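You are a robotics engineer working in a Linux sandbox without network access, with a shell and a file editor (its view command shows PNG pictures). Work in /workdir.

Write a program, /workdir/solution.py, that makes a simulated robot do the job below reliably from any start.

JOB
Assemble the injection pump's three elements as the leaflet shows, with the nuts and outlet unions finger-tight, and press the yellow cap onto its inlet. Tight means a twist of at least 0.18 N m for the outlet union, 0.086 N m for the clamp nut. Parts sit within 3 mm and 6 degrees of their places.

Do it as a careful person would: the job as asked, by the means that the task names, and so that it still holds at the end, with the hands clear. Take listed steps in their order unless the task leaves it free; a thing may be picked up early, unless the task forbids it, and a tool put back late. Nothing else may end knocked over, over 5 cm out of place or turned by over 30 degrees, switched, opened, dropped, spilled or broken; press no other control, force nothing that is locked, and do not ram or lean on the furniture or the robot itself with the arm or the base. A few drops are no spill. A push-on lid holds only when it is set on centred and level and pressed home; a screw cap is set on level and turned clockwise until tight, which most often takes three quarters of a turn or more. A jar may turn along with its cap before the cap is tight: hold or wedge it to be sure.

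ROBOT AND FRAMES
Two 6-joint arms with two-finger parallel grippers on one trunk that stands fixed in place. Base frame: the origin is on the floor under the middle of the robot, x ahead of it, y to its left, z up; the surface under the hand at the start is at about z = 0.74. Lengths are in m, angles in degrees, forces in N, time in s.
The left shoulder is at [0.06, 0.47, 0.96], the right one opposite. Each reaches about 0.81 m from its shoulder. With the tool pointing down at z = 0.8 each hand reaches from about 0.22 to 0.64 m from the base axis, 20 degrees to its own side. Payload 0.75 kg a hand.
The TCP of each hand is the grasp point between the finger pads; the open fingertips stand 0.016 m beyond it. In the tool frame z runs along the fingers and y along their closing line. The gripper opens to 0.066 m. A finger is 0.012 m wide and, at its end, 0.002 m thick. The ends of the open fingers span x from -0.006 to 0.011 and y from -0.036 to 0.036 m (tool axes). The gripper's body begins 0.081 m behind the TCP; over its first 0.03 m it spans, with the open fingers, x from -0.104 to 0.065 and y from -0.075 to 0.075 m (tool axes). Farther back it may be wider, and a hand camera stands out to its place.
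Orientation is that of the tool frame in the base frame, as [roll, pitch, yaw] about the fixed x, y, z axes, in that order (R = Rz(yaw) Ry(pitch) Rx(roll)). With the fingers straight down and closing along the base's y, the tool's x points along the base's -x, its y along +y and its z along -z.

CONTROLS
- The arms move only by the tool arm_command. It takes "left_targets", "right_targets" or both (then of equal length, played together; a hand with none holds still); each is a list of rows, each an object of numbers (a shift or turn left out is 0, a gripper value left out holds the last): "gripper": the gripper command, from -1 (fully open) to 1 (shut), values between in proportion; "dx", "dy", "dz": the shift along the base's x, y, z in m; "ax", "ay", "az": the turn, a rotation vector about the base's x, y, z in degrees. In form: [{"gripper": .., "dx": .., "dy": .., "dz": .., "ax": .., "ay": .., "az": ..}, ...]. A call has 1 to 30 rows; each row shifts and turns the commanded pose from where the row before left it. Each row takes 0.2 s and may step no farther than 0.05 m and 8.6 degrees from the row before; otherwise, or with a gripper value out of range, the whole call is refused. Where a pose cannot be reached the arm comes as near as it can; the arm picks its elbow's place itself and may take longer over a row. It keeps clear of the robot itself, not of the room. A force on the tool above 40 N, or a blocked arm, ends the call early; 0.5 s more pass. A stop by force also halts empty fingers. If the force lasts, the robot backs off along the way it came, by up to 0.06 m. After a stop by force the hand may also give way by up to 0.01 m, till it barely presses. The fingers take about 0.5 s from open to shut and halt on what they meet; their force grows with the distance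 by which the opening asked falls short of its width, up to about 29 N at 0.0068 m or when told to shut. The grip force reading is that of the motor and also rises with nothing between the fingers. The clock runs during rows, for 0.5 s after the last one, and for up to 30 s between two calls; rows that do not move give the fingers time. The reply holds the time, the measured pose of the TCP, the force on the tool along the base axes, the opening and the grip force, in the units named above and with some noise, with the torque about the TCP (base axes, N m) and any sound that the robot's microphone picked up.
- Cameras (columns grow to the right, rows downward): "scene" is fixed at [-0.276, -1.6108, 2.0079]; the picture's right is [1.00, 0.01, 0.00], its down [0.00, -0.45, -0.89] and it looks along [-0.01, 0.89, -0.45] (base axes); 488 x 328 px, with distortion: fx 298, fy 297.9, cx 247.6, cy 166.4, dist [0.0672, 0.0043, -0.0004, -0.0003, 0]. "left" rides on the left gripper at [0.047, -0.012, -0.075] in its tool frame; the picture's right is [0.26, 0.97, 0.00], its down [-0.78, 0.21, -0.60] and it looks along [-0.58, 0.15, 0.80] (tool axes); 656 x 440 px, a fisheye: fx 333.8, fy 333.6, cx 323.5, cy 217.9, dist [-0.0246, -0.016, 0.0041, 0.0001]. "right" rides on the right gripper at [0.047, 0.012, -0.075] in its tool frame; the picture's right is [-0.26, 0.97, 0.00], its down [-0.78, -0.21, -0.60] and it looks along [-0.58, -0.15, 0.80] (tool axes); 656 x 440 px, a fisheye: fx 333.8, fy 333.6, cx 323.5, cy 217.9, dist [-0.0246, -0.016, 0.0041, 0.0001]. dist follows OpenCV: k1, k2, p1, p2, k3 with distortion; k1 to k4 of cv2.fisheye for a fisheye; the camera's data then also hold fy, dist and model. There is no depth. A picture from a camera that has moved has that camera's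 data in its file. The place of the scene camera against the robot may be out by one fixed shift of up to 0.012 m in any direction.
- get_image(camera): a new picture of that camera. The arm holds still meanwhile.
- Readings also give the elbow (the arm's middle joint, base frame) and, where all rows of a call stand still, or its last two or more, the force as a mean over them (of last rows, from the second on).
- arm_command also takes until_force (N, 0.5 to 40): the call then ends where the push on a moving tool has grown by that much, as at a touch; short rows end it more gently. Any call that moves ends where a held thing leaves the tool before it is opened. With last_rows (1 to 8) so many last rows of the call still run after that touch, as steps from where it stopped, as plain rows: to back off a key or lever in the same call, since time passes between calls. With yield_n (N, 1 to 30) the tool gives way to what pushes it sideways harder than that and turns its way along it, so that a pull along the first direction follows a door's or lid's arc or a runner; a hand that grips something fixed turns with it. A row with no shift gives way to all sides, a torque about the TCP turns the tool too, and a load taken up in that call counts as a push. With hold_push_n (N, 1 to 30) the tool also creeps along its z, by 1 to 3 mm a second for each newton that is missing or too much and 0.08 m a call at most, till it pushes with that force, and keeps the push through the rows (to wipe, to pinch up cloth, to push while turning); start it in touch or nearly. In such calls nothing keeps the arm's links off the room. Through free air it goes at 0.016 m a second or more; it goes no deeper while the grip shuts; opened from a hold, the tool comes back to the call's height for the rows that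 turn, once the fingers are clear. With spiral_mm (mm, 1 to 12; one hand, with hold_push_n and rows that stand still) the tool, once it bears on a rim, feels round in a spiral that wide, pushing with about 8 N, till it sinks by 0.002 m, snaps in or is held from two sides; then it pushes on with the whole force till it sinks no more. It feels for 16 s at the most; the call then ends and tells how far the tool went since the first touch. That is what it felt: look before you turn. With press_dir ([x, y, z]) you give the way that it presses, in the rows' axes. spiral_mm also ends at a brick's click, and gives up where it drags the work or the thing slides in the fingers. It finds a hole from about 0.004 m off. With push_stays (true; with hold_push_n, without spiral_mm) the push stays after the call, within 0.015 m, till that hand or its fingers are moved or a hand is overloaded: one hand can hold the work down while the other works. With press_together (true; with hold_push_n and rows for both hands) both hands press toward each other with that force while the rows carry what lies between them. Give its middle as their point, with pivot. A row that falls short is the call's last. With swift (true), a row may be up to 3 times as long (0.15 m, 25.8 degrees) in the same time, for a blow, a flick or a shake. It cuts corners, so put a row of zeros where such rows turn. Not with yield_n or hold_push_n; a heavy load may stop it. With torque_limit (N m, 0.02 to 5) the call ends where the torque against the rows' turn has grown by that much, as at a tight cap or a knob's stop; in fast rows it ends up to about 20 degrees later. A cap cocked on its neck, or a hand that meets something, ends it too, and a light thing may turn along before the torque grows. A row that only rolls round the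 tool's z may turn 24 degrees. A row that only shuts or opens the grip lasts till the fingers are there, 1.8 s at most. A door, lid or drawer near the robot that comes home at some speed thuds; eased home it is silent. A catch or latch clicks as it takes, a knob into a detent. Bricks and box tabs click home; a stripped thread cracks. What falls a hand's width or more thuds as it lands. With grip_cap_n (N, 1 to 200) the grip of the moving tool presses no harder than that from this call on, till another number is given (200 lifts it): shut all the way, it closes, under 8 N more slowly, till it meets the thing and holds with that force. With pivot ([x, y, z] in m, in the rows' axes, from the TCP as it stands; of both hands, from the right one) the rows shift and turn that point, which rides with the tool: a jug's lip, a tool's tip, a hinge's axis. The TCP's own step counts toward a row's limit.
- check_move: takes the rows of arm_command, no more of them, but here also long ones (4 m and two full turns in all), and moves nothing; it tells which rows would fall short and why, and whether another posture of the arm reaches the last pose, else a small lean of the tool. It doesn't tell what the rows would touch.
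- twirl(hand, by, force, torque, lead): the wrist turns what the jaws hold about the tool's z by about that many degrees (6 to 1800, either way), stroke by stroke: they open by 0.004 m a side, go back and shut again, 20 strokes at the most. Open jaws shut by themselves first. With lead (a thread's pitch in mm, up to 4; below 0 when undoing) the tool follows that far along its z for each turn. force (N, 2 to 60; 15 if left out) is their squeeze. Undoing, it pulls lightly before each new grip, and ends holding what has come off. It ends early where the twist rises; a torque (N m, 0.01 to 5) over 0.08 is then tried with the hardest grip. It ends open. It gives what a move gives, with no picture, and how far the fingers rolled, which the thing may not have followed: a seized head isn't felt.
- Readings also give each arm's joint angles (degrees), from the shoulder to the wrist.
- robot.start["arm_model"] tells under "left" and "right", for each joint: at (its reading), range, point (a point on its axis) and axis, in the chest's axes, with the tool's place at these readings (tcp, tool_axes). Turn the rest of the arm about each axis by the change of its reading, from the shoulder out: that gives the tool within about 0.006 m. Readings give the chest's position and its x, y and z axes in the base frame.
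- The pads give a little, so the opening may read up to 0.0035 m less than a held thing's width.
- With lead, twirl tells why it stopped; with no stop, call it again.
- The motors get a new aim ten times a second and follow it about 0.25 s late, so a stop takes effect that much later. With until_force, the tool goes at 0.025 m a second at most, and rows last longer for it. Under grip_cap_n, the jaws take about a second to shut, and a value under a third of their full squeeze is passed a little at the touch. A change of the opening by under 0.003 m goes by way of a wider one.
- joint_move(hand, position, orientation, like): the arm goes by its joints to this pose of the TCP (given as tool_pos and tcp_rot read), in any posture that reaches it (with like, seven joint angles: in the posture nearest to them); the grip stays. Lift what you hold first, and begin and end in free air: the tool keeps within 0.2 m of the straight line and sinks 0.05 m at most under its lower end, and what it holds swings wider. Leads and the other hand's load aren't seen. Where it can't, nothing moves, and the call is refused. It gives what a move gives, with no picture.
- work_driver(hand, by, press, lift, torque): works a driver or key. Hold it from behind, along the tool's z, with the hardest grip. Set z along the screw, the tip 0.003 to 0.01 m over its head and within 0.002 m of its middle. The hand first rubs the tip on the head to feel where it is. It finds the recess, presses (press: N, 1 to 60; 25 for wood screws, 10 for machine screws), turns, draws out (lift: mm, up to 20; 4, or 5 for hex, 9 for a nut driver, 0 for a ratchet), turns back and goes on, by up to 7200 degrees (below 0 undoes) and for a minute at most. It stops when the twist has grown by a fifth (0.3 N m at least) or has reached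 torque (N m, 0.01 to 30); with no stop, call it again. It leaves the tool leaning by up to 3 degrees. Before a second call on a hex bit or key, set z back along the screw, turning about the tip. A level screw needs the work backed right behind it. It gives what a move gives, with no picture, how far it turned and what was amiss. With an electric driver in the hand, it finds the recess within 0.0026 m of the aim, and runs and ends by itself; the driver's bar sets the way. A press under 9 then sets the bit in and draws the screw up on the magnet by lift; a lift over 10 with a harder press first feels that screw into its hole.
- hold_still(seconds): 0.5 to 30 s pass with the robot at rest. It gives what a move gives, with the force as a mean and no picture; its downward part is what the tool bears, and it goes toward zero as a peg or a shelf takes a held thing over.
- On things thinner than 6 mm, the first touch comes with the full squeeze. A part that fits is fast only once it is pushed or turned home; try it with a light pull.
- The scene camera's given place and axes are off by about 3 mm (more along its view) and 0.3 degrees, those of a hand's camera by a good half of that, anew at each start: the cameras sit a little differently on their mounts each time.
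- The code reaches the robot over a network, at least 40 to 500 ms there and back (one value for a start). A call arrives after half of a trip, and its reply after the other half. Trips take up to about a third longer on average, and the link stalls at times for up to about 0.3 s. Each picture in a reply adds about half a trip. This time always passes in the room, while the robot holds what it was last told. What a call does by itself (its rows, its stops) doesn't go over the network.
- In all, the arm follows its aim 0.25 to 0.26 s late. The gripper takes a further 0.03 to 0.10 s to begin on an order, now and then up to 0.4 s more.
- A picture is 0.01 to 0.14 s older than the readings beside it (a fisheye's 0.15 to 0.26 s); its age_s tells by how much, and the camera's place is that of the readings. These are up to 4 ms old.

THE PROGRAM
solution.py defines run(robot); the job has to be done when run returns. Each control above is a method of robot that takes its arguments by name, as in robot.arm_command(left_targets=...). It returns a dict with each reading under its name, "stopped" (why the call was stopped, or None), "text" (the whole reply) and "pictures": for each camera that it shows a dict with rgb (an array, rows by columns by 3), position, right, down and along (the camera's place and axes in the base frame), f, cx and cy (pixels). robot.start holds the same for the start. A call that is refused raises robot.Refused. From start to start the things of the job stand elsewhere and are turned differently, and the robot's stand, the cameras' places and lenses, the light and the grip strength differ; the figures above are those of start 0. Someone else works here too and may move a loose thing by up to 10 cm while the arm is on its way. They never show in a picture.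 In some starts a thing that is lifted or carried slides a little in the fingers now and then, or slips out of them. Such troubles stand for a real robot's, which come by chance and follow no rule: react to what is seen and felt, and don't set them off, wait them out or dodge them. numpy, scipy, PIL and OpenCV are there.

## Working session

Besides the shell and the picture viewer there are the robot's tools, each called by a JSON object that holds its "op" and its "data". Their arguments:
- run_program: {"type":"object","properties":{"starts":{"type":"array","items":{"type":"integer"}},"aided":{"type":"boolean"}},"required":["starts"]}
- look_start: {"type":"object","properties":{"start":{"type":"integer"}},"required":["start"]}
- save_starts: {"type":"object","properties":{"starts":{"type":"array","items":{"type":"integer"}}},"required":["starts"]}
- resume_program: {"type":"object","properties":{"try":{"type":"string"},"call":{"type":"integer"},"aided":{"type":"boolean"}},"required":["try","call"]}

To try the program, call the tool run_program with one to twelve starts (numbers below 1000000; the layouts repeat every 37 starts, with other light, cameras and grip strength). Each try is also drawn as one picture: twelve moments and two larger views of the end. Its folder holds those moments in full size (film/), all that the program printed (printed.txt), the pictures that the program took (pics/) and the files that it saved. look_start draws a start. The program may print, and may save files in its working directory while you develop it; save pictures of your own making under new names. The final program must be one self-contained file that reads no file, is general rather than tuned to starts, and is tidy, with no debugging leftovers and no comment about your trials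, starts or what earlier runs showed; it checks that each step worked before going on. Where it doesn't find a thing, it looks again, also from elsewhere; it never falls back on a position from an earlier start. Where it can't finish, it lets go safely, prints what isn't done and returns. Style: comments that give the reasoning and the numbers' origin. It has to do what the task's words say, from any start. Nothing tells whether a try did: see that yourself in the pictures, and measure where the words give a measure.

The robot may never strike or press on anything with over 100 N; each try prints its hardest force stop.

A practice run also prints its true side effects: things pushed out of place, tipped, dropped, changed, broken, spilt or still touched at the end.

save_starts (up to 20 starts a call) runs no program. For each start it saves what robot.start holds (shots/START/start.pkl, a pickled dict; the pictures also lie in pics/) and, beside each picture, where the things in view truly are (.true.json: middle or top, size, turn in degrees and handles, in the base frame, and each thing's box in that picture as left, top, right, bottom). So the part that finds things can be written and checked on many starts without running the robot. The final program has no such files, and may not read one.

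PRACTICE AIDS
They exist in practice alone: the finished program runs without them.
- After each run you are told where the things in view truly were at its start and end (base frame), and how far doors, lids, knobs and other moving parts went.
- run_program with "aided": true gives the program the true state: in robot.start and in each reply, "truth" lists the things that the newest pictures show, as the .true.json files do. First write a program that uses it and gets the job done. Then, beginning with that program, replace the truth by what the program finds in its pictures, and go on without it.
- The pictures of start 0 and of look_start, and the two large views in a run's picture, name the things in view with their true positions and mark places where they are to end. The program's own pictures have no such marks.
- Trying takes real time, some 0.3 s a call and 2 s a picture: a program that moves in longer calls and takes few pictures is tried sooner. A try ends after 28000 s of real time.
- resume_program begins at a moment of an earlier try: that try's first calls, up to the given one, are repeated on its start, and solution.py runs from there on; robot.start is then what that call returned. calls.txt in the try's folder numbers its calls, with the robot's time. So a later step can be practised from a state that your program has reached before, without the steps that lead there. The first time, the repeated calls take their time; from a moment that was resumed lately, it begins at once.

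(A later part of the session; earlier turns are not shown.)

{"op": "run_program", "data": {"starts": [13,16,38,40,2,3,4,6], "aided": true}}

```text
start 13: the program ran to its end; ended at 2194 s after 916 calls; force stops 0; side effects: none; picture: runs/042_start13/film.png
truly, at the start (base frame, m): flanged barrel middle [0.65, 0.363, 0.776], turned -90.0 degrees; valve seat middle [0.549, 0.338, 0.751], turned -68.0 degrees; delivery valve middle [0.495, 0.353, 0.759], turned -90.0 degrees; delivery spring middle [0.499, -0.22, 0.755], turned -82.0 degrees; flanged barrel middle [0.65, 0.305, 0.776], turned -90.0 degrees; valve seat middle [0.534, 0.278, 0.751], turned -113.0 degrees; delivery valve middle [0.495, 0.295, 0.759], turned -90.0 degrees; delivery spring middle [0.491, -0.258, 0.755], turned -79.0 degrees; flanged barrel middle [0.65, 0.247, 0.776], turned -90.0 degrees; valve seat middle [0.575, 0.235, 0.751], turned -93.0 degrees; delivery valve middle [0.495, 0.237, 0.759], turned -90.0 degrees; delivery spring middle [0.49, -0.3, 0.755], turned -90.0 degrees; clamp plate middle [0.65, -0.28, 0.759], turned -90.0 degrees; outlet union middle [0.549, -0.213, 0.769], turned -70.0 degrees; outlet union middle [0.592, -0.278, 0.769], turned -80.0 degrees; outlet union middle [0.594, -0.341, 0.769], turned -78.0 degrees
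truly, at the end (base frame, m): flanged barrel middle [0.565, -0.02, 0.858], turned -89.0 degrees; valve seat middle [0.565, -0.02, 0.885], turned -128.0 degrees; delivery valve middle [0.565, 0.08, 0.896], turned -160.0 degrees; delivery spring middle [0.566, -0.02, 0.912], turned -34.0 degrees; flanged barrel middle [0.565, 0.08, 0.858], turned -89.0 degrees; valve seat middle [0.565, 0.081, 0.885], turned -150.0 degrees; delivery valve middle [0.565, -0.02, 0.895], turned -70.0 degrees; delivery spring middle [0.565, 0.08, 0.912], turned -39.0 degrees; flanged barrel middle [0.565, 0.03, 0.858], turned -89.0 degrees; clamp plate middle [0.565, 0.029, 0.873], turned -90.0 degrees; outlet union middle [0.549, -0.213, 0.769], turned -70.0 degrees; outlet union middle [0.565, 0.03, 0.909], turned -117.0 degrees; clamp nut middle [0.565, -0.06, 0.881], turned -121.0 degrees; clamp nut middle [0.565, 0.12, 0.881], turned -54.0 degrees
barrel at y = -50 mm: the barrel slipped out
barrel at y = -50 mm: the barrel slipped out
clamp plate: the clamp plate slipped out
valve seat at y = 50 mm: the valve seat is no longer where it was
built 16
wall 2894 (robot 2560) cpu 246 calls 916 pics 120

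start 16: the program ran to its end; ended at 2198 s after 999 calls; force stops 0; side effects: none; picture: runs/042_start16/film.png
truly, at the start (base frame, m): flanged barrel middle [0.65, 0.363, 0.776], turned -90.0 degrees; valve seat middle [0.585, 0.347, 0.751], turned -86.0 degrees; delivery valve middle [0.495, 0.353, 0.759], turned -90.0 degrees; delivery spring middle [0.501, -0.183, 0.755], turned -94.0 degrees; flanged barrel middle [0.65, 0.305, 0.776], turned -90.0 degrees; valve seat middle [0.539, 0.325, 0.751], turned -88.0 degrees; delivery valve middle [0.495, 0.295, 0.759], turned -90.0 degrees; flanged barrel middle [0.65, 0.247, 0.776], turned -90.0 degrees; valve seat middle [0.442, 0.121, 0.751], turned -93.0 degrees; delivery valve middle [0.495, 0.237, 0.759], turned -90.0 degrees; delivery spring middle [0.493, -0.286, 0.755], turned -103.0 degrees; clamp plate middle [0.65, -0.28, 0.759], turned -90.0 degrees; outlet union middle [0.599, -0.198, 0.769], turned -89.0 degrees; outlet union middle [0.552, -0.212, 0.769], turned -94.0 degrees; outlet union middle [0.442, -0.259, 0.769], turned -112.0 degrees; clamp nut middle [0.383, -0.397, 0.746], turned -81.0 degrees
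truly, at the end (base frame, m): flanged barrel middle [0.565, 0.03, 0.858], turned -89.0 degrees; valve seat middle [0.565, 0.081, 0.885], turned -149.0 degrees; delivery spring middle [0.501, -0.183, 0.755], turned -94.0 degrees; flanged barrel middle [0.565, 0.08, 0.858], turned -89.0 degrees; valve seat middle [0.565, 0.03, 0.885], turned -66.0 degrees; delivery spring middle [0.504, -0.254, 0.755], turned -89.0 degrees; flanged barrel middle [0.565, -0.02, 0.858], turned -90.0 degrees; valve seat middle [0.565, -0.02, 0.885], turned -116.0 degrees; delivery valve middle [0.565, -0.02, 0.895], turned -60.0 degrees; delivery spring middle [0.493, -0.286, 0.755], turned -103.0 degrees; clamp plate middle [0.565, 0.03, 0.873], turned -90.0 degrees; outlet union middle [0.599, -0.198, 0.769], turned -89.0 degrees; outlet union middle [0.552, -0.212, 0.769], turned -94.0 degrees; outlet union middle [0.442, -0.259, 0.769], turned -112.0 degrees; clamp nut middle [0.565, 0.12, 0.881], turned 35.0 degrees; clamp nut middle [0.565, -0.06, 0.881], turned -70.0 degrees
clamp nut at y = -90 mm: the jaws did not close on the clamp nut as they should
clamp nut at y = -90 mm: the clamp nut is not in its place
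clamp nut at y = -90 mm: the clamp nut does not go in
clamp nut at y = -90 mm: the clamp nut is not in its place
clamp nut at y = -90 mm: the clamp nut does not go in
clamp nut at y = -90 mm: the clamp nut is not in its place
clamp nut at y = -90 mm: the clamp nut is not in its place
clamp nut at y = -90 mm: the clamp nut does not go in
clamp nut at y = -90 mm: the clamp nut is not in its place
clamp nut at y = -90 mm: the clamp nut does not go in
FAILED clamp nut at y = -90 mm Trouble('the clamp nut at y = -90 mm could not be fitted')
built 9
wall 2744 (robot 2471) cpu 203 calls 999 pics 147

start 38: the program ran to its end; ended at 2039 s after 823 calls; force stops 0; side effects: none; picture: runs/042_start38/film.png
truly, at the start (base frame, m): flanged barrel middle [0.65, 0.363, 0.776], turned -90.0 degrees; valve seat middle [0.551, 0.361, 0.751], turned -93.0 degrees; delivery spring middle [0.488, -0.183, 0.755], turned -84.0 degrees; flanged barrel middle [0.65, 0.305, 0.776], turned -90.0 degrees; valve seat middle [0.443, 0.211, 0.751], turned -110.0 degrees; delivery valve middle [0.495, 0.295, 0.759], turned -90.0 degrees; delivery spring middle [0.503, -0.245, 0.755], turned -83.0 degrees; flanged barrel middle [0.65, 0.247, 0.776], turned -90.0 degrees; valve seat middle [0.564, 0.237, 0.751], turned -118.0 degrees; delivery valve middle [0.495, 0.237, 0.759], turned -90.0 degrees; delivery spring middle [0.491, -0.3, 0.755], turned -83.0 degrees; clamp plate middle [0.65, -0.28, 0.759], turned -90.0 degrees; outlet union middle [0.582, -0.195, 0.769], turned -71.0 degrees; outlet union middle [0.594, -0.276, 0.769], turned -83.0 degrees; outlet union middle [0.569, -0.329, 0.769], turned -93.0 degrees; clamp nut middle [0.514, -0.401,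 0.746], turned -89.0 degrees
truly, at the end (base frame, m): delivery valve middle [0.565, 0.08, 0.896], turned -71.0 degrees; flanged barrel middle [0.565, 0.03, 0.858], turned -89.0 degrees; valve seat middle [0.565, 0.08, 0.885], turned -153.0 degrees; delivery spring middle [0.565, 0.08, 0.912], turned -46.0 degrees; flanged barrel middle [0.565, 0.08, 0.858], turned 132.0 degrees; clamp plate middle [0.565, 0.029, 0.873], turned -90.0 degrees; outlet union middle [0.423, -0.028, 0.753], turned 90.0 degrees; outlet union middle [0.565, -0.02, 0.915], turned -20.0 degrees; outlet union middle [0.565, 0.03, 0.915], turned -100.0 degrees; dust cap middle [0.507, 0.102, 0.855], turned -137.0 degrees
barrel at y = 50 mm: the barrel slipped out
outlet union at y = 50 mm: the outlet union slipped out
outlet union at y = 50 mm: no outlet union can be gripped
outlet union at y = 50 mm: no outlet union can be gripped
outlet union at y = 50 mm: no outlet union can be gripped
FAILED outlet union at y = 50 mm Trouble('the outlet union at y = 50 mm could not be fitted')
built 18
wall 2529 (robot 2175) cpu 301 calls 823 pics 114

start 40: the program ran to its end; ended at 1654 s after 840 calls; force stops 0; side effects: none; picture: runs/042_start40/film.png
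truly, at the start (base frame, m): flanged barrel middle [0.65, 0.363, 0.776], turned -90.0 degrees; valve seat middle [0.443, 0.368, 0.751], turned -72.0 degrees; delivery spring middle [0.497, -0.22, 0.755], turned -89.0 degrees; flanged barrel middle [0.65, 0.305, 0.776], turned -90.0 degrees; valve seat middle [0.547, 0.335, 0.751], turned -101.0 degrees; delivery valve middle [0.495, 0.295, 0.759], turned -90.0 degrees; delivery spring middle [0.494, -0.272, 0.755], turned -96.0 degrees; flanged barrel middle [0.65, 0.247, 0.776], turned -90.0 degrees; valve seat middle [0.559, 0.26, 0.751], turned -123.0 degrees; delivery valve middle [0.495, 0.237, 0.759], turned -90.0 degrees; clamp plate middle [0.65, -0.28, 0.759], turned -90.0 degrees; outlet union middle [0.448, -0.084, 0.769], turned -75.0 degrees; outlet union middle [0.561, -0.241, 0.769], turned -113.0 degrees; outlet union middle [0.575, -0.317, 0.769], turned -64.0 degrees; clamp nut middle [0.455, -0.359, 0.746], turned -54.0 degrees
truly, at the end (base frame, m): flanged barrel middle [0.565, 0.03, 0.858], turned -89.0 degrees; flanged barrel middle [0.565, 0.08, 0.858], turned -89.0 degrees; clamp plate middle [0.565, 0.03, 0.873], turned -90.0 degrees; outlet union middle [0.565, 0.03, 0.909], turned -59.0 degrees; outlet union middle [0.565, 0.08, 0.915], turned -40.0 degrees; outlet union middle [0.565, -0.02, 0.915], turned -80.0 degrees; clamp nut middle [0.565, 0.12, 0.881], turned -47.0 degrees; dust cap middle [0.507, 0.102, 0.855], turned -141.0 degrees
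built 19
wall 2317 (robot 2127) cpu 148 calls 840 pics 104

start 2: the program ran to its end; ended at 844 s after 342 calls; force stops 0; side effects: none; picture: runs/042_start2/film.png
truly, at the start (base frame, m): flanged barrel middle [0.65, 0.363, 0.776], turned -90.0 degrees; delivery valve middle [0.495, 0.353, 0.759], turned -90.0 degrees; delivery spring middle [0.487, -0.206, 0.755], turned -89.0 degrees; flanged barrel middle [0.65, 0.305, 0.776], turned -90.0 degrees; delivery valve middle [0.495, 0.295, 0.759], turned -90.0 degrees; delivery spring middle [0.501, -0.259, 0.755], turned -94.0 degrees; flanged barrel middle [0.65, 0.247, 0.776], turned -90.0 degrees; valve seat middle [0.545, 0.208, 0.751], turned -97.0 degrees; delivery valve middle [0.495, 0.237, 0.759], turned -90.0 degrees; delivery spring middle [0.492, -0.296, 0.755], turned -97.0 degrees; clamp plate middle [0.65, -0.28, 0.759], turned -90.0 degrees; outlet union middle [0.443, -0.076, 0.769], turned -74.0 degrees; outlet union middle [0.595, -0.205, 0.769], turned -71.0 degrees; outlet union middle [0.465, -0.359, 0.769], turned -87.0 degrees; clamp nut middle [0.552, -0.295, 0.746], turned -115.0 degrees
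truly, at the end (base frame, m): flanged barrel middle [0.65, 0.363, 0.776], turned -90.0 degrees; delivery spring middle [0.487, -0.206, 0.755], turned -89.0 degrees; flanged barrel middle [0.65, 0.305, 0.776], turned -90.0 degrees; valve seat middle [0.687, 0.175, 0.751], turned -67.0 degrees; delivery spring middle [0.501, -0.259, 0.755], turned -94.0 degrees; flanged barrel middle [0.65, 0.247, 0.776], turned -90.0 degrees; valve seat middle [0.545, 0.208, 0.751], turned -97.0 degrees; delivery valve middle [0.495, 0.237, 0.759], turned -90.0 degrees; delivery spring middle [0.492, -0.296, 0.755], turned -97.0 degrees; clamp plate middle [0.65, -0.28, 0.759], turned -90.0 degrees; outlet union middle [0.565, 0.08, 0.881], turned -103.0 degrees; outlet union middle [0.565, 0.031, 0.881], turned -75.0 degrees; outlet union middle [0.582, 0.008, 0.875], turned 148.0 degrees; clamp nut middle [0.47, -0.423, 0.746], turned -101.0 degrees; clamp nut middle [0.552, -0.295, 0.746], turned -115.0 degrees
outlet union at y = 0 mm: practice drop
outlet union at y = -50 mm: practice drop
outlet union at y = 50 mm: practice drop
built 3
wall 1103 (robot 766) cpu 215 calls 342 pics 71

start 3: the program ran to its end; ended at 893 s after 417 calls; force stops 0; side effects: none; picture: runs/042_start3/film.png
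truly, at the start (base frame, m): flanged barrel middle [0.65, 0.363, 0.776], turned -90.0 degrees; valve seat middle [0.443, 0.368, 0.751], turned -72.0 degrees; delivery spring middle [0.497, -0.22, 0.755], turned -89.0 degrees; flanged barrel middle [0.65, 0.305, 0.776], turned -90.0 degrees; valve seat middle [0.547, 0.335, 0.751], turned -101.0 degrees; delivery valve middle [0.495, 0.295, 0.759], turned -90.0 degrees; delivery spring middle [0.494, -0.272, 0.755], turned -96.0 degrees; flanged barrel middle [0.65, 0.247, 0.776], turned -90.0 degrees; valve seat middle [0.559, 0.26, 0.751], turned -123.0 degrees; delivery spring middle [0.495, -0.308, 0.755], turned -90.0 degrees; clamp plate middle [0.65, -0.28, 0.759], turned -90.0 degrees; outlet union middle [0.448, -0.084, 0.769], turned -75.0 degrees; outlet union middle [0.561, -0.241, 0.769], turned -113.0 degrees; outlet union middle [0.575, -0.317, 0.769], turned -64.0 degrees; clamp nut middle [0.455, -0.359, 0.746], turned -54.0 degrees; dust cap middle [0.598, 0.463, 0.748], turned -100.0 degrees
truly, at the end (base frame, m): flanged barrel middle [0.65, 0.363, 0.776], turned -90.0 degrees; valve seat middle [0.443, 0.368, 0.751], turned -72.0 degrees; delivery valve middle [0.495, 0.353, 0.759], turned -90.0 degrees; flanged barrel middle [0.65, 0.305, 0.776], turned -90.0 degrees; delivery valve middle [0.495, 0.295, 0.759], turned -90.0 degrees; flanged barrel middle [0.65, 0.247, 0.776], turned -90.0 degrees; valve seat middle [0.559, 0.26, 0.751], turned -123.0 degrees; delivery valve middle [0.495, 0.237, 0.759], turned -90.0 degrees; clamp plate middle [0.65, -0.28, 0.759], turned -90.0 degrees; outlet union middle [0.351, 0.095, 0.769], turned 154.0 degrees; outlet union middle [0.565, -0.02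, 0.881], turned 43.0 degrees; outlet union middle [0.551, 0.045, 0.875], turned -99.0 degrees; clamp nut middle [0.512, -0.363, 0.746], turned -81.0 degrees; clamp nut middle [0.455, -0.359, 0.746], turned -54.0 degrees; dust cap middle [0.598, 0.463, 0.748], turned -100.0 degrees
outlet union at y = 0 mm: practice drop
outlet union at y = -50 mm: practice drop
outlet union at y = 50 mm: no outlet union was found
FAILED outlet union at y = 50 mm RuntimeError('given up')
built 2
wall 1374 (robot 850) cpu 420 calls 417 pics 108

start 4: the program ran to its end; ended at 719 s after 297 calls; force stops 0; side effects: none; picture: runs/042_start4/film.png
truly, at the start (base frame, m): flanged barrel middle [0.65, 0.363, 0.776], turned -90.0 degrees; valve seat middle [0.552, 0.343, 0.751], turned -76.0 degrees; delivery valve middle [0.495, 0.353, 0.759], turned -90.0 degrees; delivery spring middle [0.504, -0.183, 0.755], turned -93.0 degrees; flanged barrel middle [0.65, 0.305, 0.776], turned -90.0 degrees; valve seat middle [0.455, 0.253, 0.751], turned -83.0 degrees; delivery valve middle [0.495, 0.295, 0.759], turned -90.0 degrees; delivery spring middle [0.488, -0.221, 0.755], turned -95.0 degrees; flanged barrel middle [0.65, 0.247, 0.776], turned -90.0 degrees; valve seat middle [0.54, 0.225, 0.751], turned -79.0 degrees; delivery valve middle [0.495, 0.237, 0.759], turned -90.0 degrees; delivery spring middle [0.488, -0.258, 0.755], turned -95.0 degrees; clamp plate middle [0.65, -0.28, 0.759], turned -90.0 degrees; outlet union middle [0.585, -0.217, 0.769], turned -91.0 degrees; outlet union middle [0.585, -0.265, 0.769], turned -106.0 degrees; outlet union middle [0.547, -0.33, 0.769], turned -103.0 degrees
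truly, at the end (base frame, m): delivery spring middle [0.504, -0.183, 0.755], turned -93.0 degrees; flanged barrel middle [0.65, 0.305, 0.776], turned -90.0 degrees; valve seat middle [0.455, 0.253, 0.751], turned -83.0 degrees; delivery spring middle [0.488, -0.221, 0.755], turned -95.0 degrees; flanged barrel middle [0.65, 0.247, 0.776], turned -90.0 degrees; valve seat middle [0.54, 0.225, 0.751], turned -79.0 degrees; delivery valve middle [0.495, 0.237, 0.759], turned -90.0 degrees; delivery spring middle [0.488, -0.258, 0.755], turned -95.0 degrees; clamp plate middle [0.65, -0.28, 0.759], turned -90.0 degrees; outlet union middle [0.564, 0.089, 0.885], turned 128.0 degrees; outlet union middle [0.578, 0.03, 0.881], turned -135.0 degrees; outlet union middle [0.565, -0.02, 0.881], turned -121.0 degrees; clamp nut middle [0.456, -0.427, 0.746], turned -64.0 degrees; clamp nut middle [0.558, -0.38, 0.746], turned -78.0 degrees
outlet union at y = 0 mm: practice drop
outlet union at y = -50 mm: practice drop
outlet union at y = 50 mm: practice drop
built 3
wall 865 (robot 648) cpu 155 calls 297 pics 56

start 6: the program ran to its end; ended at 775 s after 331 calls; force stops 0; side effects: none; picture: runs/042_start6/film.png
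truly, at the start (base frame, m): flanged barrel middle [0.65, 0.363, 0.776], turned -90.0 degrees; valve seat middle [0.459, 0.301, 0.751], turned -68.0 degrees; delivery valve middle [0.495, 0.353, 0.759], turned -90.0 degrees; delivery spring middle [0.5, -0.212, 0.755], turned -83.0 degrees; flanged barrel middle [0.65, 0.305, 0.776], turned -90.0 degrees; valve seat middle [0.466, 0.202, 0.751], turned -95.0 degrees; delivery valve middle [0.495, 0.295, 0.759], turned -90.0 degrees; delivery spring middle [0.498, -0.264, 0.755], turned -95.0 degrees; flanged barrel middle [0.65, 0.247, 0.776], turned -90.0 degrees; valve seat middle [0.649, 0.187, 0.751], turned -118.0 degrees; delivery valve middle [0.495, 0.237, 0.759], turned -90.0 degrees; delivery spring middle [0.495, -0.297, 0.755], turned -86.0 degrees; clamp plate middle [0.65, -0.28, 0.759], turned -90.0 degrees; outlet union middle [0.586, -0.185, 0.769], turned -74.0 degrees; outlet union middle [0.579, -0.258, 0.769], turned -84.0 degrees; outlet union middle [0.442, -0.356, 0.769], turned -116.0 degrees
truly, at the end (base frame, m): delivery spring middle [0.5, -0.212, 0.755], turned -83.0 degrees; flanged barrel middle [0.65, 0.305, 0.776], turned -90.0 degrees; valve seat middle [0.466, 0.202, 0.751], turned -95.0 degrees; delivery spring middle [0.498, -0.264, 0.755], turned -95.0 degrees; flanged barrel middle [0.65, 0.247, 0.776], turned -90.0 degrees; valve seat middle [0.649, 0.187, 0.751], turned -118.0 degrees; delivery valve middle [0.495, 0.237, 0.759], turned -90.0 degrees; delivery spring middle [0.495, -0.297, 0.755], turned -86.0 degrees; clamp plate middle [0.65, -0.28, 0.759], turned -90.0 degrees; outlet union middle [0.586, 0.013, 0.875], turned 83.0 degrees; outlet union middle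 [0.441, 0.124, 0.753], turned -135.0 degrees; outlet union middle [0.587, 0.062, 0.875], turned 77.0 degrees; clamp nut middle [0.392, -0.316, 0.746], turned -95.0 degrees; clamp nut middle [0.556, -0.312, 0.746], turned -82.0 degrees
outlet union at y = 0 mm: the outlet union slipped out
outlet union at y = 0 mm: practice drop
outlet union at y = -50 mm: practice drop
outlet union at y = 50 mm: practice drop
built 3
wall 1046 (robot 688) cpu 212 calls 331 pics 69
```

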